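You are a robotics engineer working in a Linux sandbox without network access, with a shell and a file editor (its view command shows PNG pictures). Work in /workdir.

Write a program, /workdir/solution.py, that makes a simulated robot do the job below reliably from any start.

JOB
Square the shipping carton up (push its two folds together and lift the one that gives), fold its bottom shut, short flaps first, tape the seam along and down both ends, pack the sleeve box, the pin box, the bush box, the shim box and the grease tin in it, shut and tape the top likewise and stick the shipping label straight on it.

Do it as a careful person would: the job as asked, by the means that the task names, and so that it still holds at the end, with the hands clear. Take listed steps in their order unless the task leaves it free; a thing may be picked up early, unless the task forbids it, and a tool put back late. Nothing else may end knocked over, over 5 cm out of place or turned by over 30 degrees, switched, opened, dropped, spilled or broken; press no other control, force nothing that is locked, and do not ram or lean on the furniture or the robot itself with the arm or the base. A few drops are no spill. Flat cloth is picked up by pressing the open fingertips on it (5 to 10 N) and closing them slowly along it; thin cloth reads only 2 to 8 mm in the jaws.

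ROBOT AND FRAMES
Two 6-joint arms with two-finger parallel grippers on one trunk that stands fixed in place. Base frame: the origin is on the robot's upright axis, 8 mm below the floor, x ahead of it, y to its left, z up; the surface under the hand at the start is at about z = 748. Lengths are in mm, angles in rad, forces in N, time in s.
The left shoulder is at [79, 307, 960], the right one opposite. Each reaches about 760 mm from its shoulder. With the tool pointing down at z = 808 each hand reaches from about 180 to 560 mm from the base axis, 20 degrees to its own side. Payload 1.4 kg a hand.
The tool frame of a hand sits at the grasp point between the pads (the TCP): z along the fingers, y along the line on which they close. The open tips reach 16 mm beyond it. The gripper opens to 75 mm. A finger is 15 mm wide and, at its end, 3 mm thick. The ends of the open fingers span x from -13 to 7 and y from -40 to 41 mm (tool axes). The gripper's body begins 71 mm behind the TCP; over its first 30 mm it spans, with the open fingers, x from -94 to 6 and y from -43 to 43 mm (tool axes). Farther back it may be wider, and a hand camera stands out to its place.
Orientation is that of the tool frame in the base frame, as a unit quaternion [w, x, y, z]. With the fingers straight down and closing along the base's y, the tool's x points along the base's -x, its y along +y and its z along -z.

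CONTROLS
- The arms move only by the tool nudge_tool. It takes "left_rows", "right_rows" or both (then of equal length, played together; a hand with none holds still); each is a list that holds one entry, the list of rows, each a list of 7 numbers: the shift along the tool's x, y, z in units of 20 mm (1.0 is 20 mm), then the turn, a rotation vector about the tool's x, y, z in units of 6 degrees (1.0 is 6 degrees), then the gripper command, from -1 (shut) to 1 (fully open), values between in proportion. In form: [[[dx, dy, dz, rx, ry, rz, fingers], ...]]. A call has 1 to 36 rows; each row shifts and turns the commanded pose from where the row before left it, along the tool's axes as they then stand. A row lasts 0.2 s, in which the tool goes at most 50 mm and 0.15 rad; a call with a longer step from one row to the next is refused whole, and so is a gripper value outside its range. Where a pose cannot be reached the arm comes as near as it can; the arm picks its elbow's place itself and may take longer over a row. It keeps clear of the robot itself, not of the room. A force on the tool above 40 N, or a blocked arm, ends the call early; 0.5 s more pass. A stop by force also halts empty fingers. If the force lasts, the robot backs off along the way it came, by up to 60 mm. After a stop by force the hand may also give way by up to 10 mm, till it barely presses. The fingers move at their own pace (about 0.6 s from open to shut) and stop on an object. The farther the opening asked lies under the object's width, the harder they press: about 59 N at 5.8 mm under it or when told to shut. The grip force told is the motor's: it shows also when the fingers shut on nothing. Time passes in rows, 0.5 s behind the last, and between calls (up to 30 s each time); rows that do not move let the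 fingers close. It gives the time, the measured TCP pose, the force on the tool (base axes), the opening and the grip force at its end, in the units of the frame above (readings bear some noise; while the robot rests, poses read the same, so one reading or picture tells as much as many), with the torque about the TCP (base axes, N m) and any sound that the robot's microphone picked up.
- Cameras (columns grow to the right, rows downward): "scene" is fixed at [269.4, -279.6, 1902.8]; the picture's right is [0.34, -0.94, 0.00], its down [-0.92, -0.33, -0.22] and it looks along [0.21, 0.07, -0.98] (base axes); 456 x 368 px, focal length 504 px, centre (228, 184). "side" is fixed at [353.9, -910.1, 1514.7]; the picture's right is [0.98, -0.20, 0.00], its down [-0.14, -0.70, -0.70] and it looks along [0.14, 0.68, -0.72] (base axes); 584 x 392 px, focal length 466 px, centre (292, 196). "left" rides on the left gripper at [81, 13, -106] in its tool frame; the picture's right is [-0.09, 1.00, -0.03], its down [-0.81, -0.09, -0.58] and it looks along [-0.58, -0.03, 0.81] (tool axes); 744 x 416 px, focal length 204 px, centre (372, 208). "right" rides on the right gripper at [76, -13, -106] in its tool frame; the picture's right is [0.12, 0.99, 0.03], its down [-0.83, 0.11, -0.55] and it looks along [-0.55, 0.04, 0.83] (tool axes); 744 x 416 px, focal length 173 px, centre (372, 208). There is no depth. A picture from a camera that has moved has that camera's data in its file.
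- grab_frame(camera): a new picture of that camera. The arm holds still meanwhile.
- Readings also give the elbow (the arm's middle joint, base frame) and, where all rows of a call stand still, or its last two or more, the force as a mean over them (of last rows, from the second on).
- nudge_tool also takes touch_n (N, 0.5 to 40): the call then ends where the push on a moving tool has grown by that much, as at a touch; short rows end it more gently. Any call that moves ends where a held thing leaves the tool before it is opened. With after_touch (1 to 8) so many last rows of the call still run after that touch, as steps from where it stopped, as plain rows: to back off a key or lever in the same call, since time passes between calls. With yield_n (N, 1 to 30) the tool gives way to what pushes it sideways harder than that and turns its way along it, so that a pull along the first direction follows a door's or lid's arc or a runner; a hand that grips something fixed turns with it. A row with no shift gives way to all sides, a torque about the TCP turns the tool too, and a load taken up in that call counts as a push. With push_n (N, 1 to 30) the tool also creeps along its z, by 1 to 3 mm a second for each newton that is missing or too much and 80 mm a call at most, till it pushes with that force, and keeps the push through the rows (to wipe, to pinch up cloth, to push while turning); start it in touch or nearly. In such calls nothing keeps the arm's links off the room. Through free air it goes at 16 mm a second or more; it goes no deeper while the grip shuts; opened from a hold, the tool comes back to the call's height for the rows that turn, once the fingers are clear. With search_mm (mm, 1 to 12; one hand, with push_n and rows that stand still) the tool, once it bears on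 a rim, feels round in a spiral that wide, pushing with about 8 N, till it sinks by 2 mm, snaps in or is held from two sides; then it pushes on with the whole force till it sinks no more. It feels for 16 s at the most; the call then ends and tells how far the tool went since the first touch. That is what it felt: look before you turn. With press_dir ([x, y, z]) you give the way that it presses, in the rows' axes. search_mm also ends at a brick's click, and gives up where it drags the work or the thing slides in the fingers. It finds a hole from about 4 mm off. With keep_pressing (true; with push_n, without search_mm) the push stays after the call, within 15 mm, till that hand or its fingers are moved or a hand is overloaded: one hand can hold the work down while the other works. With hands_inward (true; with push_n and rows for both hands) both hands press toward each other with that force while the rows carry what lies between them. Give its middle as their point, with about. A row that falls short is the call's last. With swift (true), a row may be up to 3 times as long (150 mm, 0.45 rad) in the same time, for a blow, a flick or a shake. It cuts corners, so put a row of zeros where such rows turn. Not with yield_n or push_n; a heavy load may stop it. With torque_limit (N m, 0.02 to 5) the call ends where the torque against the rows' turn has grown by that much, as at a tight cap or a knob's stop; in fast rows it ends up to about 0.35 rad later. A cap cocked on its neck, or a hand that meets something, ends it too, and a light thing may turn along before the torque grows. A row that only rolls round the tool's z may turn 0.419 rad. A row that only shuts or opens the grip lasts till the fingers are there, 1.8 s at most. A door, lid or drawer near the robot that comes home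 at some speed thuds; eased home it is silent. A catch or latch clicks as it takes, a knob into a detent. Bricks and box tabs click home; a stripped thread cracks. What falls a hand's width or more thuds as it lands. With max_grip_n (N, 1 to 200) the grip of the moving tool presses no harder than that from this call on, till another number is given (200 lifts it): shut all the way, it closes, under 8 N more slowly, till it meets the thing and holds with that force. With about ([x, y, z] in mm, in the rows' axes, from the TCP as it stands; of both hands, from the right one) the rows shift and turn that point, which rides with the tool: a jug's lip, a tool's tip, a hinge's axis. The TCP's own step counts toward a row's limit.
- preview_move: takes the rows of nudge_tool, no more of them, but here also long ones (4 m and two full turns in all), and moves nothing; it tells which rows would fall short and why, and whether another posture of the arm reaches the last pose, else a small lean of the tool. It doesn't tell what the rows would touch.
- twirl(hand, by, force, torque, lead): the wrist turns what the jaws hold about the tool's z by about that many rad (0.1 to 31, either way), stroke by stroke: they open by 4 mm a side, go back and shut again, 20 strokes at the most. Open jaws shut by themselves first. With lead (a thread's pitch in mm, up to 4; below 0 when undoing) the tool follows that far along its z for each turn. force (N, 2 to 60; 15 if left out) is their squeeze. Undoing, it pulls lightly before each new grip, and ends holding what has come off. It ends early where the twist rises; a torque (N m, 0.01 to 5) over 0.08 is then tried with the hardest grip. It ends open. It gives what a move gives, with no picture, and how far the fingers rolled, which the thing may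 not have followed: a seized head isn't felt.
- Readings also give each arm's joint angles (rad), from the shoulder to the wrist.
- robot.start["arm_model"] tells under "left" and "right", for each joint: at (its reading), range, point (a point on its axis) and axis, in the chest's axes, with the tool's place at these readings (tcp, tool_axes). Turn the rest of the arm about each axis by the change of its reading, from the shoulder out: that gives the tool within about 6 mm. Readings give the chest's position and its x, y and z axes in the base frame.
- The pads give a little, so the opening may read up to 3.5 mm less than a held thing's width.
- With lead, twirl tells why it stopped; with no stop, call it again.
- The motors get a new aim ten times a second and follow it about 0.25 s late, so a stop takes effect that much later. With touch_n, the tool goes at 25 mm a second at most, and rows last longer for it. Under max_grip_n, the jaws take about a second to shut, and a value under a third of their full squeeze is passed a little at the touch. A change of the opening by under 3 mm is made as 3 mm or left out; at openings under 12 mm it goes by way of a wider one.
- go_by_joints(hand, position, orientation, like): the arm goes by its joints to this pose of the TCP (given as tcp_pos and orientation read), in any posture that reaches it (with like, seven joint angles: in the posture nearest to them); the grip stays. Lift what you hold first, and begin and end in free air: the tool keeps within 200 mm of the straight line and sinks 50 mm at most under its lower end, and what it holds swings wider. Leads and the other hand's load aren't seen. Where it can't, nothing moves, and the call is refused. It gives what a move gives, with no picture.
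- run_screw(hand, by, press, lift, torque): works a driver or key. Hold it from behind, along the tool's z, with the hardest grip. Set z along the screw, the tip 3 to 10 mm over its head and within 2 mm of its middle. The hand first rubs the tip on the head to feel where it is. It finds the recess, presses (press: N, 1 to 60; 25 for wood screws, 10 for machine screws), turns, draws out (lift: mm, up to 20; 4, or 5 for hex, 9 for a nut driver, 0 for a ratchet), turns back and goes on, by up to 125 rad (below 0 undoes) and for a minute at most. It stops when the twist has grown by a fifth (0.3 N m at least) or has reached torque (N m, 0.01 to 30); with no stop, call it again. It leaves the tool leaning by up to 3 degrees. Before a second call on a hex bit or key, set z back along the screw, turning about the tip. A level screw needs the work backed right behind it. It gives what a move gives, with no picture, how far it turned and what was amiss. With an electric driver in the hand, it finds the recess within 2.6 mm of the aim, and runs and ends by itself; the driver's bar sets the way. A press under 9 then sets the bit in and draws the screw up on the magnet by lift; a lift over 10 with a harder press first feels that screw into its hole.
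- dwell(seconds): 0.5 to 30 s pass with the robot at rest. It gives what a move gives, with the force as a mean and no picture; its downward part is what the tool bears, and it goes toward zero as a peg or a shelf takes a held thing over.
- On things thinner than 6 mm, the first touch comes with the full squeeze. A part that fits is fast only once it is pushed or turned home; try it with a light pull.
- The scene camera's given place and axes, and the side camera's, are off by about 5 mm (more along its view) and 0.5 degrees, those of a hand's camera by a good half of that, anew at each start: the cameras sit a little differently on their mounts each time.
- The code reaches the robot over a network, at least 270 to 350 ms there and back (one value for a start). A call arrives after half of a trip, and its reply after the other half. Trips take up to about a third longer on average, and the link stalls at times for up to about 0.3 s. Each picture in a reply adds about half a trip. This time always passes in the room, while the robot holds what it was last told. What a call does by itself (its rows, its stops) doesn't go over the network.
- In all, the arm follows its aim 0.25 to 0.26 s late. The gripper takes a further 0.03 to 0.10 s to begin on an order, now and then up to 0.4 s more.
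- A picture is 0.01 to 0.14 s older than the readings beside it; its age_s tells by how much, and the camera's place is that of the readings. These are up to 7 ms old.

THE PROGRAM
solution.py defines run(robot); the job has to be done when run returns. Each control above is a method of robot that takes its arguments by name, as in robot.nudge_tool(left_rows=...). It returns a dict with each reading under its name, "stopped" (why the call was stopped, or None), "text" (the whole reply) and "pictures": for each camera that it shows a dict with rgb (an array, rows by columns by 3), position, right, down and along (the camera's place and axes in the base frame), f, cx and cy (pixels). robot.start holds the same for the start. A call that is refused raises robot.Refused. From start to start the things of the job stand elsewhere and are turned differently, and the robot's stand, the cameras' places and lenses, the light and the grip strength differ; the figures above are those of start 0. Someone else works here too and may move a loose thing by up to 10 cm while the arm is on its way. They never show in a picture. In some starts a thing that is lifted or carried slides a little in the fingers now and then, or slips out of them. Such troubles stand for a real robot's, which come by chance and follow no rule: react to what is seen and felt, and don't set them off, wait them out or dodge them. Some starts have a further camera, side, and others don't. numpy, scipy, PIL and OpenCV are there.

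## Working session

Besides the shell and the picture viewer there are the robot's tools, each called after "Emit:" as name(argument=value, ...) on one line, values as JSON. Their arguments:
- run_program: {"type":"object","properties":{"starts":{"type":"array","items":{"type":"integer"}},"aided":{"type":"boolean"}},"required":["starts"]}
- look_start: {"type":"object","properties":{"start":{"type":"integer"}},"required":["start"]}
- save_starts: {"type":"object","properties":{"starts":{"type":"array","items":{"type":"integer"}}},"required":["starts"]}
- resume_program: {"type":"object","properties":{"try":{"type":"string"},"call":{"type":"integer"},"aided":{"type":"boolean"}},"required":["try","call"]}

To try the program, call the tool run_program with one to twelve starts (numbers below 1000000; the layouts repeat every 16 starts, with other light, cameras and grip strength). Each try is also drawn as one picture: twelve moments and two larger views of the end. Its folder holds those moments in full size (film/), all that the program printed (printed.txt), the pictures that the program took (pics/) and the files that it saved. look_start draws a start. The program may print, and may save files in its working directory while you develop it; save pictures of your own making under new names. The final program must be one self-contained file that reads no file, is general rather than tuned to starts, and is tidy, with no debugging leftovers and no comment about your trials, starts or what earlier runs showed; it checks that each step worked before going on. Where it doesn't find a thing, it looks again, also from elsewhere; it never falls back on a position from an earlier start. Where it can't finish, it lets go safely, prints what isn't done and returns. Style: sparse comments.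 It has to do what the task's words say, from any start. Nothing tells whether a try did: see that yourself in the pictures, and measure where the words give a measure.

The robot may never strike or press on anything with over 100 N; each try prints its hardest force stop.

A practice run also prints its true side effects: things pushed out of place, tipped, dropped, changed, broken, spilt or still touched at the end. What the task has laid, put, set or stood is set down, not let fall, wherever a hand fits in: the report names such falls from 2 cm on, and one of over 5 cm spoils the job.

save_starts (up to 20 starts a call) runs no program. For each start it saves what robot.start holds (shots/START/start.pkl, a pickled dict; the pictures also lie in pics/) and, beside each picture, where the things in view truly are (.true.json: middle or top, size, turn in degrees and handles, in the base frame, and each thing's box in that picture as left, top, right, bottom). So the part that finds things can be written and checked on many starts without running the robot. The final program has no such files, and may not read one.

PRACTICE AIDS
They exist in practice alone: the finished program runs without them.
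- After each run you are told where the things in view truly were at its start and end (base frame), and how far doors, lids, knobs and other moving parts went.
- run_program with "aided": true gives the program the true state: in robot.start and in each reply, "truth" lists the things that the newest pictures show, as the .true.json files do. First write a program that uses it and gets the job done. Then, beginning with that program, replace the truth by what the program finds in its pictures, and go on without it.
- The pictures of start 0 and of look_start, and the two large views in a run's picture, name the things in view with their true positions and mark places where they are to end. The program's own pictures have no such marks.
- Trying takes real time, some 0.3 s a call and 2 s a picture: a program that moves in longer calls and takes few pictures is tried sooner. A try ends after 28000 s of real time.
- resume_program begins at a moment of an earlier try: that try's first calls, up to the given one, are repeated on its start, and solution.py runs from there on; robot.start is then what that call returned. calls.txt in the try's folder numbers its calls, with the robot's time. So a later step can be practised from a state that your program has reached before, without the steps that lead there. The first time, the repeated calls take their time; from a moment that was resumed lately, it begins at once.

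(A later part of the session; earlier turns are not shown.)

```bash
cd /workdir && sed -n 361,690p src/job.py; cat src/main.py
```

```text
        self.robot.dwell(seconds=4)
        back = np.linspace(goal, 0.6 * goal - 15, 6)
        self.move(**{side: [poses(side, a, 0, force * max(0, 1 - k / 3)) for k, a in enumerate(back)]
                     + [poses(side, back[-1], 25)] for side in SIGN}, speed=50)
        self.left.idle = self.right.idle = True
        doubts = np.zeros((2, 4))
        carton.flaps[carton.upper, numbers], doubts[carton.upper] = 0.59 * reached * DEG, 0.15
        self.watch(before, flaps=doubts)
        stayed = np.linalg.norm(carton.p - before.p) < 30 and carton.seam @ before.seam > math.cos(0.25)
        return stayed and carton.flaps[carton.upper, numbers].min() > (0.59 * goal - 14) * DEG

    def hold_down(self, number, angle, helpers):
        """Lays the right fingers along both short flaps, clear of a long flap at this angle; gives the way out."""
        carton, right = self.carton, self.right
        ajar = self.obstacles()
        carton.flaps[carton.upper, 1::2] = 88 * DEG
        flaps = carton.flaps.copy()
        flaps[carton.upper] = np.roll([angle, 150, -7, 150], number) * DEG
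        blocks = carton.bodies(flaps=flaps)

        def plan(*style):
            for up in (-10, 30, 70):
                yield blocks, {"right": self.bar(up, *style)}
            for helper in helpers:
                yield (), {"right": self.bar(0, *style), "left": helper}

        style = self.arrange(plan, (-60, -24, -30, -22), (-52, 20, 6, 8), "hold the short flaps down", least=-0.2)
        self.travel(right, *self.bar(70, *style), blocks=ajar)
        self.settle(right, within=2.5)
        self.go(right, (*self.bar(0, *style), -5 * EZ), speed=40, rest=1)
        note("bar", right.p - right.aim[0], ang("ltf", "rtf", "ftf", "ktf"))
        return self.bar(70, *style)

    def bar(self, up, along=-52, across=-3, tilt=-15, heading=-6):
        carton = self.carton
        R = turn(-tilt * DEG * carton.seam) @ turn(heading * DEG * EZ) @ hand(carton.seam, -40)
        return tip_at(carton.p + along * carton.seam + across * carton.ahead + (44 + up) * EZ, R)

    def fold_short_flaps(self):
        goal = 102 if self.carton.upper else 150
        return self.crease(self.carton.seam, goal, 3.8, 14, (0, *(-10, 15, 60) * 2), (0, *(40, 32, 120) * 2))

    def fold_long_flaps(self):
        aid = 38 if self.carton.upper and self.carton.flaps[1, ::2].max() < 20 * DEG else None
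        return self.crease(-self.carton.ahead, 90, 5.2, 58, (0, 10, 48, 50, -35, 10, -30), (40, 55, 65, 130, 10, 65, 50), aid)

    def shut(self):
        for _ in attempts(lambda: abs(self.carton.opening / DEG - 90) < 4 or self.carton.upper, "the carton does not stay square"):
            self.true_up()
        for fold in (self.fold_short_flaps, self.fold_long_flaps):
            for _ in attempts(fold, "the flaps do not stay folded", 2):
                self.shift(*self.spot, 35)

    def pack(self):
        shim, tin, sleeve, pin, bush = self.items
        floor = 2 * CARD
        for item, side in ((sleeve, -1), (pin, 1)):
            self.stow(item, side * (item.size[0] / 2 + 4), floor)
        for item, side in ((tin, 0), (bush, -1), (shim, 1)):
            self.stow(item, side * (item.size[0] / 2 + tin.size[0] / 2 + 6), floor + pin.size[2])
        self.watch(flaps=[[0], [0.15]])

    @persistent
    def stow(self, item, along, height):
        """Sets the item on the carton's middle line."""
        carton, right = self.carton, self.right
        blocks = carton.bodies()
        goal = item.moved(vec(*carton.p[:2], self.rig.table + height) + along * carton.seam, frame(EZ, carton.seam))

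        def way_in(opening, hold, sway, swing):
            return [goal.moved(goal.p + sway * min(1, up / 50) * carton.seam,
                               turn(swing * DEG * max(0, up - 40) / 140 * carton.seam) @ goal.R).held(hold, opening, up)
                    for up in (195 - height, 110, 70, 40, 0)]

        def entry(tilt, flip, offset, sway, swing):
            yield 1 - abs(offset) / 2
            yield (LENGTH / 2 - abs(along + sway) - item.size[0] / 2 - 3) / 8
            for pose in way_in(item.width + 8, item.hold(tilt, 180 * (flip > 0), 0, offset), sway, swing):
                yield blocks, {"right": pose}

        tilt, flip, offset, *style = self.arrange(entry, (-20 if item.round else 8, -1, -1, -12, 0), (30, 1, 1, 12, 16),
                                                  f"pack the {item.name}", least=-0.4)
        hold = functools.partial(item.hold, tilt, offset=offset)
        self.fetch(item, hold, (-180, 180))
        right.hold = hold(180 * (flip > 0))
        self.travel(right, *way_in(0, right.hold, *style)[0])
        self.check_hold(right)
        try:
            self.settle(right, within=2.5)
            self.go(right, *way_in(0, right.hold, *style)[:4], speed=70)
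            self.put(right, goal, item.width + 8)
        except Missed:
            note("SLIPPED in the carton")
            right.unload()
        self.standing.remove(item)
        self.go(right, *[pose for pose in way_in(right.opening, right.hold, *style)[2::-1] if pose[0][2] > right.aim[0][2] - 5], speed=100)
        right.idle = True
        shown = evidence([self.view("right")], goal.top(), item.colour, BROWN).mean()
        note("  packed", round(shown, 2))
        if shown < -0.4:
            raise Missed(f"the {item.name} is not in the carton")

    def tape(self):
        """Rolls the gun up the right end, along the seam and down the left end, while the left hand holds the carton."""
        carton, left, right = self.carton, self.left, self.right
        pull, far, top = -carton.seam, carton.ahead, carton.p + 50 * EZ
        flaps = carton.flaps.copy()
        flaps[carton.upper] = 90 * DEG
        blocks = carton.bodies(flaps=flaps)
        around = [*blocks, *self.obstacles(carton)]
        right.edge = roller_edge(right.hold)
        error, low = np.zeros(3), -41 if carton.upper else -51

        def roller(along, up, lean, push=NO_PUSH):
            return *roller_at(top + error + along * pull + up * EZ, pull, lean, right.hold), push

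        def straddle(up, along, heading, tilt, opening=50):
            return tip_at(top + along * pull + up * EZ, hand(turn(heading * DEG * EZ) @ -pull, tilt), opening, TIP + 5 * EX)

        def steady(up, along, across, heading, tilt, roll):
            R = hand(turn(heading * DEG * EZ) @ -pull, tilt, 0, roll)
            return tip_at(top + along * pull + across * far + up * EZ, R, 0, TIP + 5 * EX)

        def plan(*style):
            for spot in ((128, low - 6, 55, -5 * pull), (128, 0, 55, -5 * pull), (88, 14, 52, -6 * EZ), (190, low, 25)):
                yield blocks, {"right": roller(*spot), "left": (*steady(3, *style[3:]), -22 * EZ)}
            for spot in ((-150, low, -3), (-45, 14, 10, -6 * EZ), (-128, 0, -3, 5 * pull)):
                yield blocks, {"right": roller(*spot), "left": (*straddle(3, *style[:3]), -16 * EZ)}
            yield blocks, {"left": straddle(62, *style[:3], 70)}
            yield blocks, {"right": roller(20, 14, 28), "left": shifted(steady(25, *style[3:]), 25 * far)}

        def tell(tag):
            r = right.tip - top
            note(" ", tag, vec(r @ pull, r[2], r @ far), ang(), [l for l in self.last["text"].split("\n") if "heard" in l])

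        def roll(along, up, lean, push):
            self.go(right, roller(along, up, lean, push), speed=30, spin=0.2, rest=1)
            tell((along, up))
            miss = top + along * pull + up * EZ - right.tip
            if abs(miss @ unit(push)) > 16:
                raise Missed("the roller has left the carton")
            error[:] += 0.6 * (miss - (miss @ unit(push)) * unit(push))

        style = self.arrange(plan, (15, -20, 35, -40, 30, -70, 35, -40), (65, 20, 62, 50, 50, 0, 68, 40), "tape the seam")
        self.travel(left, *straddle(62, *style[:3], 70))
        self.settle(left)
        self.go(left, straddle(36, *style[:3], 70), (*straddle(0, *style[:3]), -16 * EZ), speed=25, rest=1)
        self.travel(right, *roller(-150, low, -3)[:3], around)
        self.check_hold(right)
        self.heard, right.edge = [], roller_edge(right.hold)
        for attempt in attempts(lambda: self.heard, "the tape does not stick", 3):
            self.go(right, at(push=NO_PUSH), at(right.aim[0] - 8 * attempt * pull), roller(-134, low, -3), speed=30)
            self.settle(right)
            self.go(right, roller(-126, low, -3), at(push=(5 + attempt) * pull), speed=20, rest=2)
            tell("on")
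            roll(-126, -10 + 3 * attempt, -3, (5 + attempt) * pull)
        self.go(right, roller(-126, 0, -3, 4 * pull), roller(-122, 20, 0, 2 * pull), roller(-80, 20, 5), speed=25, rest=1)
        self.settle(right, within=3)
        tell("over")
        self.go(right, roller(-80, 12, 5), at(push=-6 * EZ), speed=20, rest=1)
        tell("top")
        error += (right.tip - top - error - 10 * EZ) * EZ
        roll(-80, 12, 5, -6 * EZ)
        roll(-45, 12, 10, -6 * EZ)
        self.go(left, at(push=NO_PUSH), shifted(straddle(30, *style[:3]), 20 * pull))
        self.travel(left, *shifted(steady(25, *style[3:]), 25 * far), around)
        for along, lean in ((0, 22), (50, 38), (88, 52)):
            roll(along, 12, lean, -6 * EZ)
        self.go(left, steady(15, *style[3:]), steady(0, *style[3:]), at(push=-22 * EZ), speed=40)
        for along, force in ((105, 5), (112, 4), (119, 3), (126, 2)):
            self.go(right, roller(along, 12, 55, -force * EZ), speed=20, spin=0.2, rest=1)
            tell(along)
        error *= 0
        self.go(right, roller(134, -12, 55), speed=25, rest=1)
        self.settle(right, within=3)
        tell("off")
        self.go(right, roller(126, -12, 55), speed=25)
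        roll(126, -12, 55, -5 * pull)
        roll(126, -32, 55, -5 * pull)
        roll(126, low - 6, 55, -5 * pull)
        self.go(right, roller(135, low - 6, 45), roller(170, low, 20), roller(240, low, 10), speed=60, spin=0.3, rest=1)
        tell("cut")
        self.go(left, at(push=NO_PUSH), steady(40, *style[3:]))
        right.edge, left.idle = FINGER_EDGE, True
        if 11 * "rip" + "snap" not in "".join(self.heard) or self.heard[-1] != "snap":
            raise Missed("the tape has not run out whole")
        carton.flaps = flaps

    @persistent
    def take_gun(self, gun):
        self.fetch(gun, lambda heading: WORK, (180, 180), self.reserved)
        self.right.idle = True

    @persistent
    def stick(self, label):
        """Lays the label along the front flap, free end first, and presses it on."""
        left, right, carton = self.left, self.right, self.carton
        blocks = carton.bodies()
        goal, u = carton.p + 50 * EZ - 34 * carton.R[:, 2], carton.seam

        def grasp(along, tilt, lean, roll):
            return hand(along, tilt, lean, math.copysign(90, roll))

        def pinch(back, up, opening, *style):
            return tip_at(label.p - (42 + back) * label.R[:, 1] + (75 + up) * EZ, grasp(label.R[:, 1], *style), opening)

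        def lay(angle, opening, back, _, *style):
            point = goal + (57 - back - 101 * math.cos(angle * DEG)) * u + 101 * math.sin(angle * DEG) * EZ
            return tip_at(point, grasp(u, 62, *style), opening)

        def dab(along, up, heading, tilt, roll):
            return tip_at(goal + along * u + up * EZ, hand(level(heading), tilt, 0, roll))

        def plan(*style):
            yield 1 - abs(style[1]) / 60
            for back, up in ((35, 0), (0, 0), (20, 100)):
                yield blocks, {"left": pinch(back, up, 30, *style[:3])}
            yield blocks, {"left": lay(50, 0, 0, *style[:3])}
            for along in (45, 0):
                yield blocks, {"right": dab(along, 2, *style[3:]), "left": lay(4, 0, 0, *style[:3])}

        def press(along):
            self.go(right, at(push=NO_PUSH), at(right.aim[0] + 12 * EZ), dab(along, 12, *style[3:]), dab(along, 0, *style[3:]),
                    at(push=-8 * EZ), speed=40, rest=3)

        style = self.arrange(plan, (60, -36, -1, 0, 0, -90), (90, 36, 1.1, 120, 35, 90), "stick the label on")
        self.travel(left, *pinch(30, 70, 30, *style[:3]))
        self.confirm(left, label)
        self.go(left, pinch(35, 0, 30, *style[:3]), rest=1)
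        self.settle(left)
        self.go(left, pinch(0, 0, 30, *style[:3]), speed=40, rest=1)
        self.settle(left)
        self.grip(left, 0)
        self.go(left, *[pinch(back, up, 0, *style[:3]) for back, up in ((0, 15), (5, 35), (15, 70), (20, 110))], speed=40, rest=1)
        bare = evidence([self.view("left")], label.top(), DARK, PALE | TABLE).mean()
        note("  bare", round(bare, 2), left.gap)
        if bare < 0:
            raise Missed("the label has not come off the feeder")
        left.carried = placed(np.c_[np.linspace((0, 20, -12), (0, 85, -45), 3), np.full(3, 38)], TIP, left.aim[1].T @ label.R)
        self.travel(left, *shifted(lay(50, 0, 0, *style[:3]), 45 * EZ))
        left.unload()
        self.settle(left)
        snap("left", tag="label")
        self.go(left, *[lay(a, 0, 0, *style[:3]) for a in (50, 40, 30, 20, 10, 4)], speed=35, rest=1)
        self.settle(left)
        self.travel(right, *dab(45, 25, *style[3:]))
        self.settle(right)
        for along in (45, 22, 0):
            press(along)
        self.go(left, lay(7, 10, 0, *style[:3]), rest=3)
        self.go(left, lay(7, 10, 40, *style[:3]), speed=30, rest=1)
        self.withdraw(left)
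        for along in (-22, -45):
            press(along)
        self.go(right, at(push=NO_PUSH), dab(-45, 60, *style[3:]))
        right.idle = True
        stuck = label.moved(goal, frame(EZ, carton.ahead))
        stuck.looks = [label.looks[0] + 25 * EZ]
        seen = stuck.track(self.look_at(goal, 260))
        note("label", round(seen, 2), (stuck.p - goal) @ stuck.R, round(stuck.R[:, 0] @ u / DEG, 1))
        if seen < 0.3 or abs(stuck.R[:, 0] @ u) > 8 * DEG:
            raise Failure("the label does not lie straight on the carton")

    def stick_label(self):
        self.stick(self.label)

    def lay_out(self):
        """Decides where the carton is to be folded and taped, and clears that part of the table."""
        self.home = copy.copy(self.gun)
        far = max(0, 77 - self.bench.inland(vec(400, -170, 0)))
        self.spot = vec(420 + far, far - 185, 6 - far / 8)
        self.tape_spot = vec(452 + far / 2, min(-215, self.label.p[1] - 205), 40)
        ghost = Carton(self.carton.p, self.carton.R, 90)
        ghost.flaps[0] = 90 * DEG
        self.spot += self.site(ghost.placed(*self.spot, self.rig.table, 270), Packer.turn_for_tape, (-25, -55, -6), (25, 10, 6), 0.25)
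        self.reserved = [block(vec(0, -440, self.rig.table), 800 * EX, 560 * EY, 100 * EZ)]
        self.clear(cubes(ghost.placed(*self.spot, self.rig.table, 270).solid() + (0, 0, 0, 55)), self.gun)

    def stand_up(self, turned=0):
        spot = self.spot + (0, 0, turned)
        for _ in attempts(lambda: not self.carton.lying, "the carton does not stand up"):
            self.tip_up(*spot)
        self.shift(*spot, 35)

    def turn_for_tape(self):
        self.shift(*self.tape_spot)

    @persistent
    def seal(self, gun, put_away):
        carton = self.carton
        if self.right.load:
            self.set_aside(gun)
            self.watch()
        with contextlib.suppress(NoRoom):
            self.turn_for_tape()
        self.take_gun(gun)
        ajar = copy.deepcopy(carton)
        self.tape()
        put_away(gun)
        self.watch(ajar, flaps=0.1)
        if carton.flaps[carton.upper, ::2].min() < 75 * DEG:
            raise Missed("the tape does not hold")

    def seal_bottom(self):
        self.seal(self.gun, self.set_aside)

    def seal_top(self):
        self.seal(self.gun, self.return_gun)

    def turn_over(self):
        carton, spot = self.carton, vec(max(440, self.spot[0]), -200, 8)
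        spot += self.site(carton.placed(*spot, self.rig.table), Packer.lay_over, (-25, -110, -10), (40, 50, 12))
        for _ in attempts(lambda: carton.upper, "the carton does not turn over"):
            self.shift(*spot)
            self.lay_over()
            if carton.lying:
                self.stand_up(12)

    def return_gun(self, gun):
        home = self.home
        try:
            for _ in attempts(lambda: not self.right.load and np.abs(gun.solid() - home.solid()).max() < 40, "it slips"):
                self.put_back(gun, home)
                self.locate(gun)
        except Failure as trouble:
            print(f"The tape gun is not back in its place: {trouble}.")
            if self.right.load:
                self.set_aside(gun)
def run(robot):
    packer = Packer(robot)
    steps = [("finding the things", packer.survey), ("clearing a place", packer.lay_out),
             ("squaring the carton", packer.square), ("standing it up", packer.stand_up),
             ("folding the bottom", packer.shut), ("taping the bottom", packer.seal_bottom),
             ("turning it over", packer.turn_over), ("packing", packer.pack), ("folding the top", packer.shut),
             ("taping the top", packer.seal_top), ("labelling", packer.stick_label)]
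    for k, (_, step) in enumerate(steps):
        try:
            step()
        except Exception as trouble:
            print(f"Stopped because {trouble}. Not done: {', '.join(name for name, _ in steps[k:])}.")
            break
    packer.let_go()
```

```bash
cd /workdir && cat src/motion.py src/plan.py
```

```text
TIP = vec(2, 0, 15.5)
FINGER_EDGE = TIP, EY
NO_PUSH = np.zeros(3)
MOST_STRAIN = 0.37


class Arm:
    """One arm's wanted pose, and the command that gets the soft joints there against friction and load."""

    idle, edge, load = False, FINGER_EDGE, None

    def __init__(self, side, rig, reply):
        self.side, self.rig = side, rig
        self.read(reply)
        self.opening = self.gap
        self.unload()
        self.relax()

    @property
    def aim(self):
        return self.rig.tool(self.side, self.wanted)

    @property
    def p(self):
        return self.rig.tool(self.side, self.joints)[0]

    @property
    def R(self):
        return self.rig.tool(self.side, self.joints)[1]

    @property
    def tip(self):
        return self.p + self.R @ self.edge[0]

    def read(self, reply):
        self.joints = np.delete(vec(*reply[self.side + "_joint angles"]), 2)
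        self.gap = reply[self.side + "_finger_gap"]
        self.force = vec(*reply.get(self.side + "_mean force", reply[self.side + "_ft_force"]))

    def unload(self):
        self.load, self.burden, self.carried = None, (0.0, np.zeros(3)), np.zeros((0, 4))

    def relax(self):
        self.push = np.zeros(3)
        self.wanted = self.command = self.joints
        self.lead = np.zeros(6)

    def friction(self):
        load = np.abs(gravity(self.side, self.wanted))
        return (vec(5, 4, 4, 7, 7, 9) + vec(0, 1.9, 1.7, 5, 22, 0) * load) / 1000

    def step(self, p, R, opening, push):
        q = self.rig.posture(self.side, p, R)
        band = np.maximum(self.friction(), np.abs(self.lead) - 0.3 * np.abs(q - self.wanted))
        self.lead = np.clip(self.lead + 5 * (q - self.wanted), -band, band)
        ahead = WRIST_DELAY * (q - self.wanted)
        self.wanted, self.opening, self.push, self.idle = q, opening, push, False
        strain = self.strain(q, R, push)
        strain /= max(1, np.abs(strain).max() / MOST_STRAIN)
        return np.r_[np.clip(q + ahead + self.lead + strain, *(LIMITS + (0.02, -0.02)).T), opening]

    def strain(self, q, R, push):
        weight, centre = self.burden
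        wrench = np.r_[push + weight * EZ, cross(R @ centre, weight * EZ) + cross(R @ self.edge[0], push)]
        return wrench @ jacobian(self.side, q) / 1000 * (1 / STIFFNESS + GEAR_GIVE)

    def correct(self):
        miss = self.wanted - self.joints
        lead = np.where(miss * self.lead > 0, self.lead + miss, 0.7 * np.sign(miss) * self.friction())
        lead = np.sign(miss) * np.clip(np.abs(lead), 0.7 * self.friction(), 3 * self.friction() + 0.01)
        self.lead = np.where(np.abs(miss) > vec(2, 2, 2, 4, 4, 10) / 1000, lead, self.lead)

    def row(self, order):
        (p, R), (p2, R2) = forward(self.side, self.command), forward(self.side, order)
        return [*(R.T @ (p2 - p) / 20).tolist(), *(turn_of(R.T @ R2) / (6 * DEG)).tolist(),
                float(np.clip(order[6] / 37.5 - 1, -1, 1))]


class Body:
    def __init__(self, robot):
        self.robot, self.last, self.heard = robot, robot.start, []
        self.rig = Rig(robot.start)
        self.arms = {side: Arm(side, self.rig, robot.start) for side in SIGN}
        self.left, self.right = self.arms["left"], self.arms["right"]

    def play(self, tracks, **options):
        """Plays equally long lists of (position, rotation, opening, push); gives the reason of a stop."""
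        arms = [self.arms[side] for side in tracks]
        rows = []
        for steps in zip(*tracks.values()):
            orders = [arm.step(*step) for arm, step in zip(arms, steps)]
            whole = np.array([arm.row(order) for arm, order in zip(arms, orders)])
            size = np.linalg.norm(whole[:, :6].reshape(-1, 2, 3), axis=2) / (2.35, 1.35)
            for remaining in range(1 + int(size.max()), 0, -1):
                rows.append([])
                for arm, order in zip(arms, orders):
                    part = np.r_[arm.command + (order[:6] - arm.command) / remaining, order[6]]
                    rows[-1].append(arm.row(part))
                    arm.command = part[:6]
        for first in range(0, len(rows), 36):
            batch = zip(*rows[first:first + 36])
            self.last = self.robot.nudge_tool(**{side + "_rows": [list(own)] for side, own in zip(tracks, batch)},
                                              **options)
            self.heard += re.findall(r"\b(?:rip|snap)\b", self.last["text"])
            for arm in self.arms.values():
                arm.read(self.last)
            stop = self.last["stopped"] or "out of reach" * ("out of reach" in self.last["text"])
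            if stop:
                self.anchor()
            for arm in self.arms.values():
                if arm.load and arm.gap < arm.load.width - 9:
                    raise Missed(f"the {arm.load.name} has slipped out of the fingers")
            if stop:
                return stop

    def anchor(self):
        """Makes the commands known again after a call that was cut short."""
        for arm in self.arms.values():
            arm.relax()
            p, R = forward(arm.side, arm.command)
            with contextlib.suppress(self.robot.Refused):
                arm.read(self.robot.go_by_joints(hand=arm.side, position=p.tolist(), like=np.insert(arm.command, 2, 0).tolist(),
                                                 orientation=np.roll(Rotation.from_matrix(R).as_quat(), 1).tolist()))

    def move(self, speed=150, spin=0.6, rest=0, **request):
        """Goes straight through the waypoints given as left= and right=; see at()."""
        paths = {side: request.pop(side) for side in SIGN if side in request}
        paths = {side: [path] if isinstance(path, tuple) else path for side, path in paths.items()}
        tracks = {side: [] for side in paths}
        here = {side: (*self.arms[side].aim, self.arms[side].opening, self.arms[side].push) for side in paths}
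        for k in range(max(map(len, paths.values()))):
            goal = {side: [old if new is None else new for old, new in zip(here[side], at(*path[min(k, len(path) - 1)]))]
                    for side, path in paths.items()}
            twist = {side: turn_of(here[side][1].T @ goal[side][1]) for side in paths}
            seconds = max(max(np.linalg.norm(goal[s][0] - here[s][0]) / speed, np.linalg.norm(twist[s]) / spin,
                              np.linalg.norm(goal[s][3] - here[s][3]) / 20) for s in paths)
            count = max(1, math.ceil(seconds / 0.2 - 1e-6))
            for side in paths:
                (p, R, _, push), (p2, _, opening, push2) = here[side], goal[side]
                tracks[side] += [(p + t * (p2 - p), R @ turn(t * twist[side]), opening, push + t * (push2 - push))
                                 for t in np.arange(1, count + 1) / count]
            here = goal
        return self.play({side: track + track[-1:] * rest for side, track in tracks.items()}, **request)

    def go(self, arm, *path, **options):
        return self.move(**{arm.side: list(path)}, **options)

    def both(self, path, **options):
        return self.move(**{side: [poses[side] for poses in path] for side in SIGN}, **options)

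    def grip(self, arm, opening, **options):
        return self.go(arm, at(opening=opening), **options)

    def release(self, arm, opening):
        """Opens the fingers once the arm is slack, so that it does not spring."""
        for _ in range(2):
            if np.linalg.norm(arm.p - arm.aim[0]) > 7:
                self.go(arm, at(arm.p, arm.R), speed=60, rest=1)
        self.grip(arm, opening, max_grip_n=200)

    def settle(self, *arms, within=1.5, tries=4):
        for _ in range(tries):
            arms = [arm for arm in arms if np.linalg.norm(arm.p - arm.aim[0]) > within]
            if not arms:
                break
            for arm in arms:
                arm.correct()
            self.move(rest=1, **{arm.side: at() for arm in arms})

    def swing(self, **paths):
        """Goes through free air by these waypoints, with evenly turning joints."""
        tracks = {}
        for side, path in paths.items():
            q, opening, track = self.arms[side].wanted, self.arms[side].opening, []
            for point in [path] if isinstance(path, tuple) else path:
                p, R, new, _ = at(*point)
                opening = opening if new is None else new
                change = self.rig.posture(side, p, R) - q
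                twists = np.array([jacobian(side, q + t * change) @ change for t in (0, 0.5, 1)])
                count = 1 + int((np.linalg.norm(twists.reshape(3, 2, 3), axis=2) / (44, 0.13)).max())
                track += [(*self.rig.tool(side, q + t * change), opening, np.zeros(3))
                          for t in np.arange(1, count + 1) / count]
                q = q + change
            tracks[side] = track
        count = max(map(len, tracks.values())) + 2
        return self.play({side: track + track[-1:] * (count - len(track)) for side, track in tracks.items()})


def at(p=None, R=None, opening=None, push=None):
    """A waypoint: pose, opening (mm) and the force (N) to exert there. What is left out stays as it is."""
    return p, R, opening, push


def hand(ahead, tilt=0.0, lean=0.0, roll=0.0):
    """The tool pointing down, rolled, leant to the left and then tilted toward the level direction ahead (degrees)."""
    return frame(EZ, ahead) @ turn(-tilt * DEG * EY) @ turn(lean * DEG * EX) @ turn(math.pi * EY) @ turn(roll * DEG * EZ)


def tip_at(point, R, opening=0, tip=TIP):
    return point - R @ tip, R, opening


def shifted(pose, shift):
    return (pose[0] + shift, *pose[1:])


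def level(heading):
    return vec(math.cos(heading * DEG), math.sin(heading * DEG), 0)
FINGER = np.vstack([np.linspace((5.5, 1.5, 14, 1.5), (2, 5.5, -20, 5.5), 7), np.linspace((-1.5, 1.5, 14, 1.5), (-28, 5.5, -20, 5.5), 8),
                    np.linspace((-13, 5, -15, 5), (-22, 9, -40, 9), 3), np.linspace((0, 7, -30, 7), (-8, 16, -58, 16), 3),
                    np.linspace((-36, 7, -30, 7), (-45, 16, -58, 16), 3), [(-28, 16, -58, 16), (-62, 10, -54, 10), (-82, 10, -62, 10)]])
PALM = np.vstack([[(x, y, -81, 14) for x in np.linspace(-85, -4, 5) for y in np.linspace(-34, 34, 4)],
                  np.linspace((-44, 0, -105, 31), (-44, 0, -185, 33), 4), np.linspace((0, 0, -127, 13), (70, 0, -127, 13), 5)])


@functools.lru_cache
def hand_balls(opening):
    """The hand as balls (x, y, z, radius) in the tool's axes."""
    finger = FINGER + (0, opening / 2, 0, 0)
    return np.vstack([finger, finger * (1, -1, 1, 1), PALM, [(88, y, -120, 20) for y in (-14, 14)]])


def arm_balls(side, q):
    shoulder, elbow, wrist, hand = arm_points(side, q)
    radial, pitch = vec(math.cos(q[0]), SIGN[side] * math.sin(q[0]), 0), q[1] + q[2]
    bow = elbow - 60 * (math.cos(pitch) * radial - math.sin(pitch) * EZ)
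    motor = hand - 67 * (math.cos(pitch + q[3]) * radial - math.sin(pitch + q[3]) * EZ)
    shares = np.arange(7)[:, None] / 6
    points = np.vstack([shoulder + shares * (elbow - shoulder), bow + shares * (wrist - bow), (wrist + motor) / 2, motor,
                        (wrist + hand) / 2, (60, -300 * SIGN[side], 930)])
    return np.column_stack([points, [48] + [38] * 5 + [46] + [36] * 8 + [30, 36, 45]])


def placed(balls, p, R):
    return np.column_stack([p + balls[:, :3] @ R.T, balls[:, 3]])


class Room:
    """Blocks that the arms have to keep off."""

    def __init__(self, *groups):
        blocks = np.concatenate([np.reshape(blocks, (-1, 8, 3)) for blocks in groups])
        edges = (blocks[:, (4, 2, 1)] - blocks[:, :1]).swapaxes(0, 1)
        self.half = np.linalg.norm(edges, axis=2, keepdims=True) / 2
        self.axes = edges / self.half / 2
        self.middle = (self.axes * blocks[:, 0]).sum(2, keepdims=True) + self.half

    def distance(self, balls):
        return self.distances(balls).min()

    def distances(self, balls):
        beyond = np.abs(self.axes @ balls[:, :3].T - self.middle) - self.half
        return (np.sqrt((np.maximum(beyond, 0) ** 2).sum(0)) + np.minimum(beyond.max(0), 0)).min(0) - balls[:, 3]


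def ball_distance(a, b):
    return (cdist(a[:, :3], b[:, :3]) - a[:, 3:] - b[:, 3]).min()


LINK_ROOM = vec(0, 0, 0, 20)
STAND = Room([block(vec(-150, -460, 500), deep * EX, 920 * EY, high * EZ) for deep, high in ((280, 402), (297, 350))])


def self_distance(hand, links):
    """How far an arm stays from the stand and from its own shoulder."""
    return min(STAND.distance(hand) - 3, STAND.distance(links[7:-1]) - 28, ball_distance(hand, links[[0, 1, 2, 3, 4, -1]]) + 8)


class Planner(Body):
    def balls(self, arm, q, opening=None):
        own = np.vstack([hand_balls(arm.opening if opening is None else opening), arm.carried])
        return placed(own, *self.rig.tool(arm.side, q, weight=USUAL_WEIGHT)), arm_balls(arm.side, q)

    def partner(self, arm):
        return self.left if arm is self.right else self.right

    def judge(self, arm, blocks, opening=None):
        """A function that tells how far a posture stays from the blocks, the stand and the other arm."""
        room, partner = Room(blocks), self.partner(arm)
        hand2, links2 = self.balls(partner, partner.wanted)
        others = np.vstack([hand2, links2 + LINK_ROOM])

        def clearance(q):
            hand, links = self.balls(arm, q, opening)
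            return min(room.distance(np.vstack([hand, self.rig.forearm(arm.side, q)])), self_distance(hand, links),
                       ball_distance(np.vstack([hand, links + LINK_ROOM]), others))
        return clearance

    def comfort(self, blocks, poses, clutter, floor):
        """How freely the arms stand at these poses: 1 is ample, under 0 they touch something or fall short."""
        postures = {side: self.rig.posture(side, *pose[:2], exact=False) for side, pose in poses.items()}
        worst = min(map(margin, postures.values())) / 0.3
        if worst <= floor:
            return worst
        room, real, commanded = Room(blocks, clutter), [], []
        for side, q in postures.items():
            arm, (p, R, opening, push) = self.arms[side], at(*poses[side])
            own = np.vstack([hand_balls(opening), arm.carried])
            from_tips = np.linalg.norm((own[:, :3] - arm.edge[0]) @ (np.eye(3) - np.outer(*2 * arm.edge[1:])), axis=1)
            hand, links = placed(own, p, R), arm_balls(side, q)
            worst = min(worst, (room.distances(hand) / np.clip(0.12 * from_tips, 1, 15))[from_tips > 14].min(),
                        room.distance(self.rig.forearm(side, q)) / 20, self_distance(hand, links) / 20)
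            real.append(np.vstack([hand, links + LINK_ROOM]))
            if push is not None and push.any():
                strain = arm.strain(q, R, push)
                hand, links = placed(own, *forward(side, q + strain)), arm_balls(side, q + strain)
                worst = min(worst, margin(q + strain) / 0.15, self_distance(hand, links) / 20, 4.3 - 4 * np.abs(strain).max() / MOST_STRAIN)
                commanded.append(np.vstack([hand, links + LINK_ROOM]))
        if len(commanded) > 1 and self.right.load:
            worst = min(worst, (ball_distance(*commanded) - 8) / 20)
        return min(worst, ball_distance(*real) / 20) if len(real) > 1 else worst

    def search(self, plan, low, high, clutter, targets=(0.7, 0.5, 0.35, 0.25, 0.2)):
        """Varies the style of a plan, which yields blocks with poses or ratings, till it is comfortable."""
        clutter = np.array(clutter)

        def rate(style, bound):
            cost, worst = 0.0, 1.0
            for step in plan(*style):
                if isinstance(step, tuple):
                    step = self.comfort(*step, clutter, 1 - (bound - cost) ** (1 / 8))
                cost, worst = cost + max(0, 1 - step) ** 8, min(worst, step)
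                if cost >= 0.9999 * bound:
                    return math.inf, worst
            return cost, worst

        low, high, chance = vec(*low), vec(*high), np.random.default_rng(0)
        results, seeds, size = [], [(low + high) / 2], len(low)
        for enough in targets:
            lowest, stride = math.inf, None
            for attempt in range(len(seeds) + 60 * size):
                if attempt < len(seeds):
                    style = seeds[attempt]
                else:
                    if stride is None:
                        reach = min(attempt / 100 + 0.05, chance.choice([0.02, 0.06, 0.15, 0.5]))
                        stride = chance.normal(0, reach, size) * (chance.permutation(size) <= chance.integers(size))
                    style = np.clip(best + (high - low) * stride, low, high)
                cost, worst = rate(style, lowest)
                if cost < lowest:
                    best, lowest, value = style, cost, worst
                else:
                    stride = None
                if value >= 0.9:
                    break
            results.append((value, *best))
            if max(results)[0] >= enough:
                break
            seeds = chance.uniform(low, high, (25 * size, size))
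        return max(results)

    def swept(self, steps, side):
        """The balls of one arm at all poses of a plan."""
        poses = [step[1][side] for step in steps if isinstance(step, tuple) and side in step[1]]
        return np.vstack([np.zeros((0, 4))] + [part for p, R, opening, *_ in poses
                                               for part in self.balls(self.arms[side], self.rig.posture(side, p, R), opening)])

    def adopt(self, plan, found, what, least=0.1):
        """The style that was found for a plan. An idle arm makes way for it."""
        value, *style = found
        note(what, vec(*style), round(value, 2), explain(plan(*style), value))
        if value < least:
            raise NoRoom(f"there is no room to {what}")
        for arm in self.arms.values():
            other = self.swept(plan(*style), self.partner(arm).side)
            if arm.idle and len(other) and ball_distance(np.vstack(self.balls(arm, arm.wanted)), other) < 60:
                self.withdraw(arm)
        return style

    def route(self, arm, goal, clearance, seed):
        """Postures that lead to the goal with ample clearance, or with less where there is no such way."""
        start, side, ample = arm.wanted, arm.side, 32
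        ends = [(forward(side, q)[0], clearance(q) - 1.5) for q in (start, goal)]
        tightest = min(0.05, margin(start), margin(goal)) - 0.02

        def free(a, b):
            count = 2 + int(np.abs((b - a) * (500, 500, 400, 250, 180, 120)).max() / 14)
            for t in sorted(np.arange(1, count + 1) / count, key=lambda t: (t * 2.618) % 1):
                q = a + t * (b - a)
                p = forward(side, q)[0]
                needed = min(ample, *(room + 0.2 * np.linalg.norm(p - end) for end, room in ends))
                if margin(q) < tightest or q[1:4].sum() < 0.5 or clearance(q) < needed:
                    return False
            return True

        if free(start, goal):
            return [goal]
        chance = np.random.default_rng(seed)
        trees = [[(start, None)], [(goal, None)]]
        for attempt in range(3000):
            ample = max(15, 32 - attempt / 20)
            own, far = trees[attempt % 2], trees[1 - attempt % 2]
            node = own[0 if attempt < 8 else chance.integers(len(own))]
            p, R = forward(side, node[0])
            wild = min(1, attempt // 2 / 12)
            lift = EZ * chance.uniform(1 - wild, 1) - R[:, 2] * chance.uniform(0, wild) + chance.normal(0, 0.4 * wild, 3)
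            q = inverse(side, p + 90 * lift, R)
            if attempt > 100 and chance.random() < 0.5:
                q = node[0] + chance.normal((0, -0.15, 0, -0.1, 0, 0), 0.2)
            q = q + chance.uniform(0, wild) * (far[0][0] - q) * (chance.random(6) < 0.3)
            q = np.clip(q, LIMITS[:, 0] + (0.08, 0.08, 0.55, 0.08, 0.08, 0.08), LIMITS[:, 1] - 0.08)
            if not free(node[0], q):
                continue
            own.append((q, node))
            for target in sorted(far, key=lambda n: np.abs(n[0] - q).sum())[:2]:
                if free(q, target[0]):
                    halves = []
                    for link in (own[-1], target):
                        halves.append([])
                        while link:
                            halves[-1].append(link[0])
                            link = link[1]
                    path = halves[attempt % 2][::-1] + halves[1 - attempt % 2]
                    for k in range(len(path) - 2, 0, -1):
                        if free(path[k - 1], path[k + 1]):
                            del path[k]
                    return path[1:]
        return None

    def travel(self, arm, p, R, opening=None, blocks=None):
        """Goes round everything to a pose."""
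        goal, partner = self.rig.posture(arm.side, p, R), self.partner(arm)
        if margin(goal) < -0.02:
            raise Failure(f"the {arm.side} arm does not reach {p.round()}")
        arm.idle = False
        for attempt in range(3):
            gap = ball_distance(np.vstack(self.balls(arm, goal)), np.vstack(self.balls(partner, partner.wanted)))
            if partner.idle and (attempt or gap < 50):
                self.withdraw(partner)
            clearance = self.judge(arm, self.obstacles() if blocks is None else blocks, opening)
            path = clearance(goal) > -6 and self.route(arm, goal, clearance, attempt)
            if path and not self.swing(**{arm.side: [(*self.rig.tool(arm.side, q), opening) for q in path]}):
                return
            note("travel again", arm.side, bool(path), round(clearance(arm.wanted)), round(clearance(goal)))
        raise Failure(f"the {arm.side} arm finds no free way to {p.round()}")

    def withdraw(self, *arms):
        for arm in arms:
            s = SIGN[arm.side]
            home = vec(270, -430 * s, 1000)
            if np.linalg.norm(arm.aim[0] - home) > 20:
                self.travel(arm, home, turn(-0.45 * s * EZ) @ turn(2.9 * EY))
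```

```bash
cd /workdir && cat src/sight.py; cat exp/all.py; ./lg 099 69 | tail -40
```

```text
MIDDLE = vec(520, -170, 0)


class Observer(Planner):
    def __init__(self, robot):
        super().__init__(robot)
        self.bench, self.leaflet, self.label, self.gun, self.items = Bench(), Leaflet(), Label(), Gun(), goods()
        self.standing, self.carton = [], None

    def obstacles(self, *without):
        without += self.left.load, self.right.load
        return [body for thing in self.standing if thing not in without for body in thing.bodies()]

    def loose(self):
        return [thing for thing in (self.gun, *self.items)
                if thing in self.standing and thing not in (self.left.load, self.right.load)]

    def view(self, camera):
        """A new picture. Things in whose place it shows bare table have gone astray."""
        view = View(self.rig, camera, self.robot.grab_frame(camera=camera)["pictures"][camera], self.arms[camera].gap)
        for thing in self.loose():
            thing.astray |= evidence([view], thing.top(), thing.colour, TABLE).mean() < -0.55
        return view

    def look_for_strays(self):
        for thing in self.loose():
            if thing.astray:
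                note("ASTRAY", thing.name)
                self.locate(thing)

    def outlooks(self, arm, target, distance, blocks, slant=0.5, count=60):
        """Free postures from which the arm's camera looks down at the target, past the fingers."""
        seat, axes = self.rig.mount[arm.side]
        clearance, chance, found = self.judge(arm, blocks), np.random.default_rng(0), []
        for _ in range(150 * count):
            sight = unit(vec(*chance.normal(0, slant, 2), -1))
            R = frame(sight, chance.normal(size=3)) @ turn(vec(-0.33, 0, 0) + chance.normal(0, 0.06, 3)) @ axes.T
            q = self.rig.posture(arm.side, target - distance * chance.uniform(0.85, 1.2) * sight - R @ seat, R, exact=False)
            if margin(q) > 0.12 and clearance(q) > 30:
                found.append(q)
                if len(found) == count:
                    break
        return found

    def view_from(self, arm, q, blocks=None):
        self.travel(arm, *self.rig.tool(arm.side, q), blocks=blocks)
        arm.idle = True
        return self.view(arm.side)

    def look_at(self, target, distance):
        """Two views of the target, by both hands where they can."""
        views = []
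        for arm in (self.right, self.left) * 2:
            choices = len(views) < 2 and not arm.load and self.outlooks(arm, target, distance, self.obstacles(), count=15)
            if choices:
                apart = 1.8 * any(view.name == arm.side for view in views)
                views.append(self.view_from(arm, choices[np.abs(cdist([arm.wanted], choices) - apart).argmin()]))
        return views or self.sweep()

    def sweep(self):
        """Pictures of the whole table from high up."""
        if self.standing:
            self.withdraw(self.left, self.right)
        views = []
        for turned, tilt in ((-1, 20), (0, 8), (1, 20)):
            headings = {"left": 33 * turned - 16, "right": 40 * turned - 3}
            self.swing(**{side: (vec(60, -300 * SIGN[side], 1000 + 2 * tilt) + 290 * level(heading),
                                 hand(level(0.6 * heading), tilt), 0) for side, heading in headings.items()})
            views += [self.view(side) for side in SIGN]
        self.left.idle = self.right.idle = True
        return views

    def calibrate(self):
        """Looks at the flat carton from many postures, and learns from its outline where the hands truly are."""
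        rig, views = self.rig, self.sweep()
        for side in SIGN:
            rig.learn_tints([view for view in views if view.name == side])
        grid = level_grid(MIDDLE + rig.table * EZ, 600, 10)
        _, *flat = match(evidence(views, grid, *CARTON_RIM), grid, flat_carton((0, 0, 0)), np.arange(-175, 0, 5) * DEG)
        prior, reaches = (rig.state, rig.weight), (30, 30, 25, 20, 12, 8, 5, 3, 2.5, 2.5)
        flat, seen = fit(views, flat_carton, flat, (30, 30, 0.1), CARTON_RIM, reaches, True)
        if seen < 0.4:
            raise Failure("the flat carton is not to be seen")
        self.find(self.bench, views, reach=1100)
        self.find(self.leaflet, views)
        blocks = [*(self.bench.bodies() + 90 * EZ), *(self.leaflet.bodies() - 30 * EX)]
        for arm in (self.right, self.left):
            choices = np.array(self.outlooks(arm, flat_carton(flat).mean((0, 1)) + rig.table * EZ, 330, blocks, 0.6, 150))
            picked = [choices[0]]
            while len(picked) < 10:
                picked.append(choices[cdist(choices, picked, w=(9, 2, 1, 1, 1, 0.4)).min(1).argmax()])
            while picked:
                views.append(self.view_from(arm, picked.pop(cdist([arm.wanted], picked).argmin()), blocks))
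            self.withdraw(arm)
        rig.state, rig.weight = prior
        flat, seen = fit(views, flat_carton, flat, (30, 30, 0.1), CARTON_RIM, reaches, True)
        note("flat", flat / (1, 1, DEG), round(seen, 2), round(rig.table, 1))
        R = turn(flat[2] * EZ)
        self.carton = Carton(vec(*flat[:2], rig.table) + R @ vec(75, 0, 6.3), R)
        return views

    def survey(self):
        prior = self.rig.state, self.rig.weight
        for _ in range(3):
            self.rig.state, self.rig.weight = prior
            views = self.calibrate()
            latest = copy.copy(self.carton)
            stayed = latest.track(views[-2:])
            note("stayed", round(stayed, 2), latest.p - self.carton.p)
            if stayed > 0.5 and np.linalg.norm(latest.p - self.carton.p) < 5:
                break
        self.standing.append(self.carton)
        self.find(self.bench, views, reach=1100)
        for thing in (self.leaflet, self.label, self.gun, *self.items):
            if not self.find(thing, views):
                self.locate(thing)

    def find(self, thing, views, centre=MIDDLE, reach=700):
        def allowed(grid):
            if thing is self.bench:
                return True
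            balls = np.c_[grid.reshape(-1, 3)[:, :2], np.full((grid.size // 3, 2), (self.rig.table + 13, 12))]
            return (Room(self.obstacles(thing)).distances(balls).reshape(grid.shape[:2]) > 0) & (self.bench.inland(grid) > 0)

        guesses = []
        for yaws in np.array_split(thing.yaws, thing.guesses):
            guess = copy.copy(thing)
            guess.scale = 1.0
            guesses.append((guess.seek(views, centre, reach, allowed, yaws), guess.track(views, 0.04 * (thing in self.items)), guess))
        if len(guesses) > 4: note("  guesses", np.round([g[:2] for g in guesses], 2).tolist())
        score, seen, best = max(guesses, key=lambda guess: sum(guess[:2]))
        vars(thing).update(vars(best), astray=False)
        note(" ", thing.name, vec(*thing.p[:2], turn_of(thing.R)[2] / DEG), f"{score:.2f} {seen:.2f} {thing.scale:.3f}")
        found = score > 0.15 and seen > 0.28 or thing is self.bench
        if found and thing not in self.standing:
            self.standing.append(thing)
        return found

    def locate(self, thing):
        """Looks for a thing round its last place, and then over the whole table."""
        last = thing.p
        for distance, reach in ((260, 140), (380, 300)):
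            if self.find(thing, self.look_at(last, distance), last, reach):
                return
        if not self.find(thing, self.sweep()):
            raise Failure(f"the {thing.name} is not to be found")

    def watch(self, *others, **doubts):
        """Finds the carton in the state that it should have, or in one of the others."""
        for distance in (330, 420):
            views = self.look_at(self.carton.p, distance)
            guesses = [copy.copy(carton) for carton in (self.carton, self.carton, *others)]
            for guess in guesses[1:]:
                guess.seek(views)
            seen = [guess.track(views, **doubts) + 0.03 * (guess is guesses[0]) for guess in guesses]
            best = guesses[np.argmax(seen)]
            note("watch", best.p, (best.p - self.carton.p)[:2], round(turn_of(best.R @ self.carton.R.T)[2] / DEG, 1), round(best.opening / DEG, 1), (best.flaps[best.upper] / DEG).round(), np.round(seen, 2).tolist(), ang("w"))
            if max(seen) > 0.45:
                return vars(self.carton).update(vars(best))
        raise Failure("the carton is not to be made out")
class Job(Common):
    pass
STEPS = "prepare lay_out square stand_up shut seal_bottom turn_over pack shut2 seal_top stick_label finish".split()
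dragged [-1.6 -1.1 -2.1] w=2.0 in [400, -78, 828, -84] tilt 0
watch [ 452.  -151.4  753.4] [-2.8 -0.8] 0.0 2.0 [ 0.  0.  0. -0.] [1.0, 0.97, 0.97] w=2.0 in [400, -78, 828, -84] tilt 0
square the carton [ 12.   30.5  -0.9 -31.5  34.3  -2.   -2.6] 0.84 
  pin 7.801235281685081 [-2.5  1.1  5. ] w=2.0 in [400, -78, 828, -84] tilt 0
pin0 [-0.1  4.1 -0.8]
  pin 4.517869452369041 [-4.   1.2  0.4] w=2.0 in [403, -79, 828, -84] tilt 0
step 2.4
scoop1 [ 3.1  2.4 -0.5] w=2.0 in [403, -79, 828, -84] tilt 0
   8 0.3 [ 7.8  1.6 -7.7] w=5.7 in [403, -79, 828, -84] tilt 0
   18 0.3 [12.7  1.3 -8.7] w=14.0 in [403, -79, 828, -84] tilt 0
   31 0.5 [17.8  4.4 -6.2] w=25.5 in [404, -78, 828, -83] tilt 0
   49 0.7 [14.3  3.  -6.6] w=42.4 in [404, -78, 828, -83] tilt 0
   72 0.7 [10.5  2.  -5.9] w=65.0 in [404, -78, 828, -83] tilt 0
   80 0.7 [ 9.3  2.4 -5.3] w=74.3 in [404, -78, 828, -83] tilt 0
watch [ 455.3 -140.6  785.3] [ 5.5 -8.2] 0.2 27.3 [ 0. -0.  0. -0.] [0.98, 0.95, 0.95, 0.95, 0.95, 0.43] w=27.7 in [404, -77, 828, -83] tilt 0
square the carton [  0.8  38.3  -6.1 -28.   43.   -6.9  -0.3] 0.8 
  pin 4.4474561598816535 [-2.9 -0.8  1.2] w=27.4 in [405, -78, 828, -83] tilt 0
scoop1 [-8.9 -1.8 -8.2] w=27.4 in [405, -78, 828, -83] tilt 0
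   39 -0.4 [ 2.8 -2.6 -4.7] w=38.5 in [405, -78, 828, -83] tilt 0
   60 -0.4 [ 3.6 -0.8 -5.1] w=57.2 in [405, -78, 828, -83] tilt 0
   86 0.1 [ 5.5 -0.8 -4.8] w=83.7 in [405, -78, 828, -83] tilt 0
   122 0.1 [20.6  7.3 -3.6] w=112.9 in [405, -78, 828, -83] tilt 0
   146 2.1 [51.5 14.2  9.8] w=121.7 in [405, -82, 830, -83] tilt 1
watch [453.5 -94.4 825.2] [  6. -22.] -2.2 82.4 [ 0.  0.  0. -0.] [0.82, 0.78, 0.03, 0.03, 0.79, 0.79] w=82.3 in [410, -85, 828, -86] tilt 0
square the carton [ 29.2  39.9  -4.2 -27.3  37.9 -18.6  -7.2] 0.85 
  pin 4.533113456568003 [-2.1 -2.1  0.5] w=81.7 in [413, -87, 828, -85] tilt 0
scoop1 [-5.7 -1.1 -6.7] w=82.8 in [414, -87, 828, -85] tilt 0
   113 0.5 [ 3.4  0.6 -4. ] w=112.8 in [414, -87, 828, -85] tilt 0
   146 3.1 [29.6  4.6 17.1] w=135.0 in [417, -100, 832, -84] tilt 2
watch [458.9 -91.5 825.7] [ 6.2 -9. ] 0.3 92.7 [ 0.  0. -0. -0.] [0.72, 0.69, 0.03, 0.09, 0.08, 0.69] w=92.4 in [417, -96, 828, -85] tilt 0
== square call 145 t 373 
stand the carton up [0. 0.] 0.9 
w=90.3 in [465, -90, 888, -86] tilt 24 [-1.3 -2.4 -2.4] 2.6
w=90.3 in [285, -245, 956, -83] tilt 51 [-0.8 -1.2  2.5] 2.6
w=90.8 in [352, -236, 931, -83] tilt 75 [-7.1 -1.3 -2.5] 2.6
watch [ 399.4 -234.   871.6] [-2.9 -4.4] 1.1 89.5 [-0. -0.  0.  2.] [0.9, 0.86] w=89.4 in [398, -229, 915, -81] tilt 90
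== stand_up call 160 t 422 
fold the flaps [ 0.  20.3 27.4 80.5 15.4 18.5 62.8] -0.07 -0.07 1l ball[-4, 12, -44]@[378, -133, 924] | 0.14 3l J3 | 0.28 3l strain
FAIL shut ['shut:1925', 'attempts:1529', 'fold_short_flaps:1915', 'crease:1863', 'arrange:1321', 'adopt:759'] NoRoom('there is no room to fold the flaps')
== fail call 160 t 422 
```

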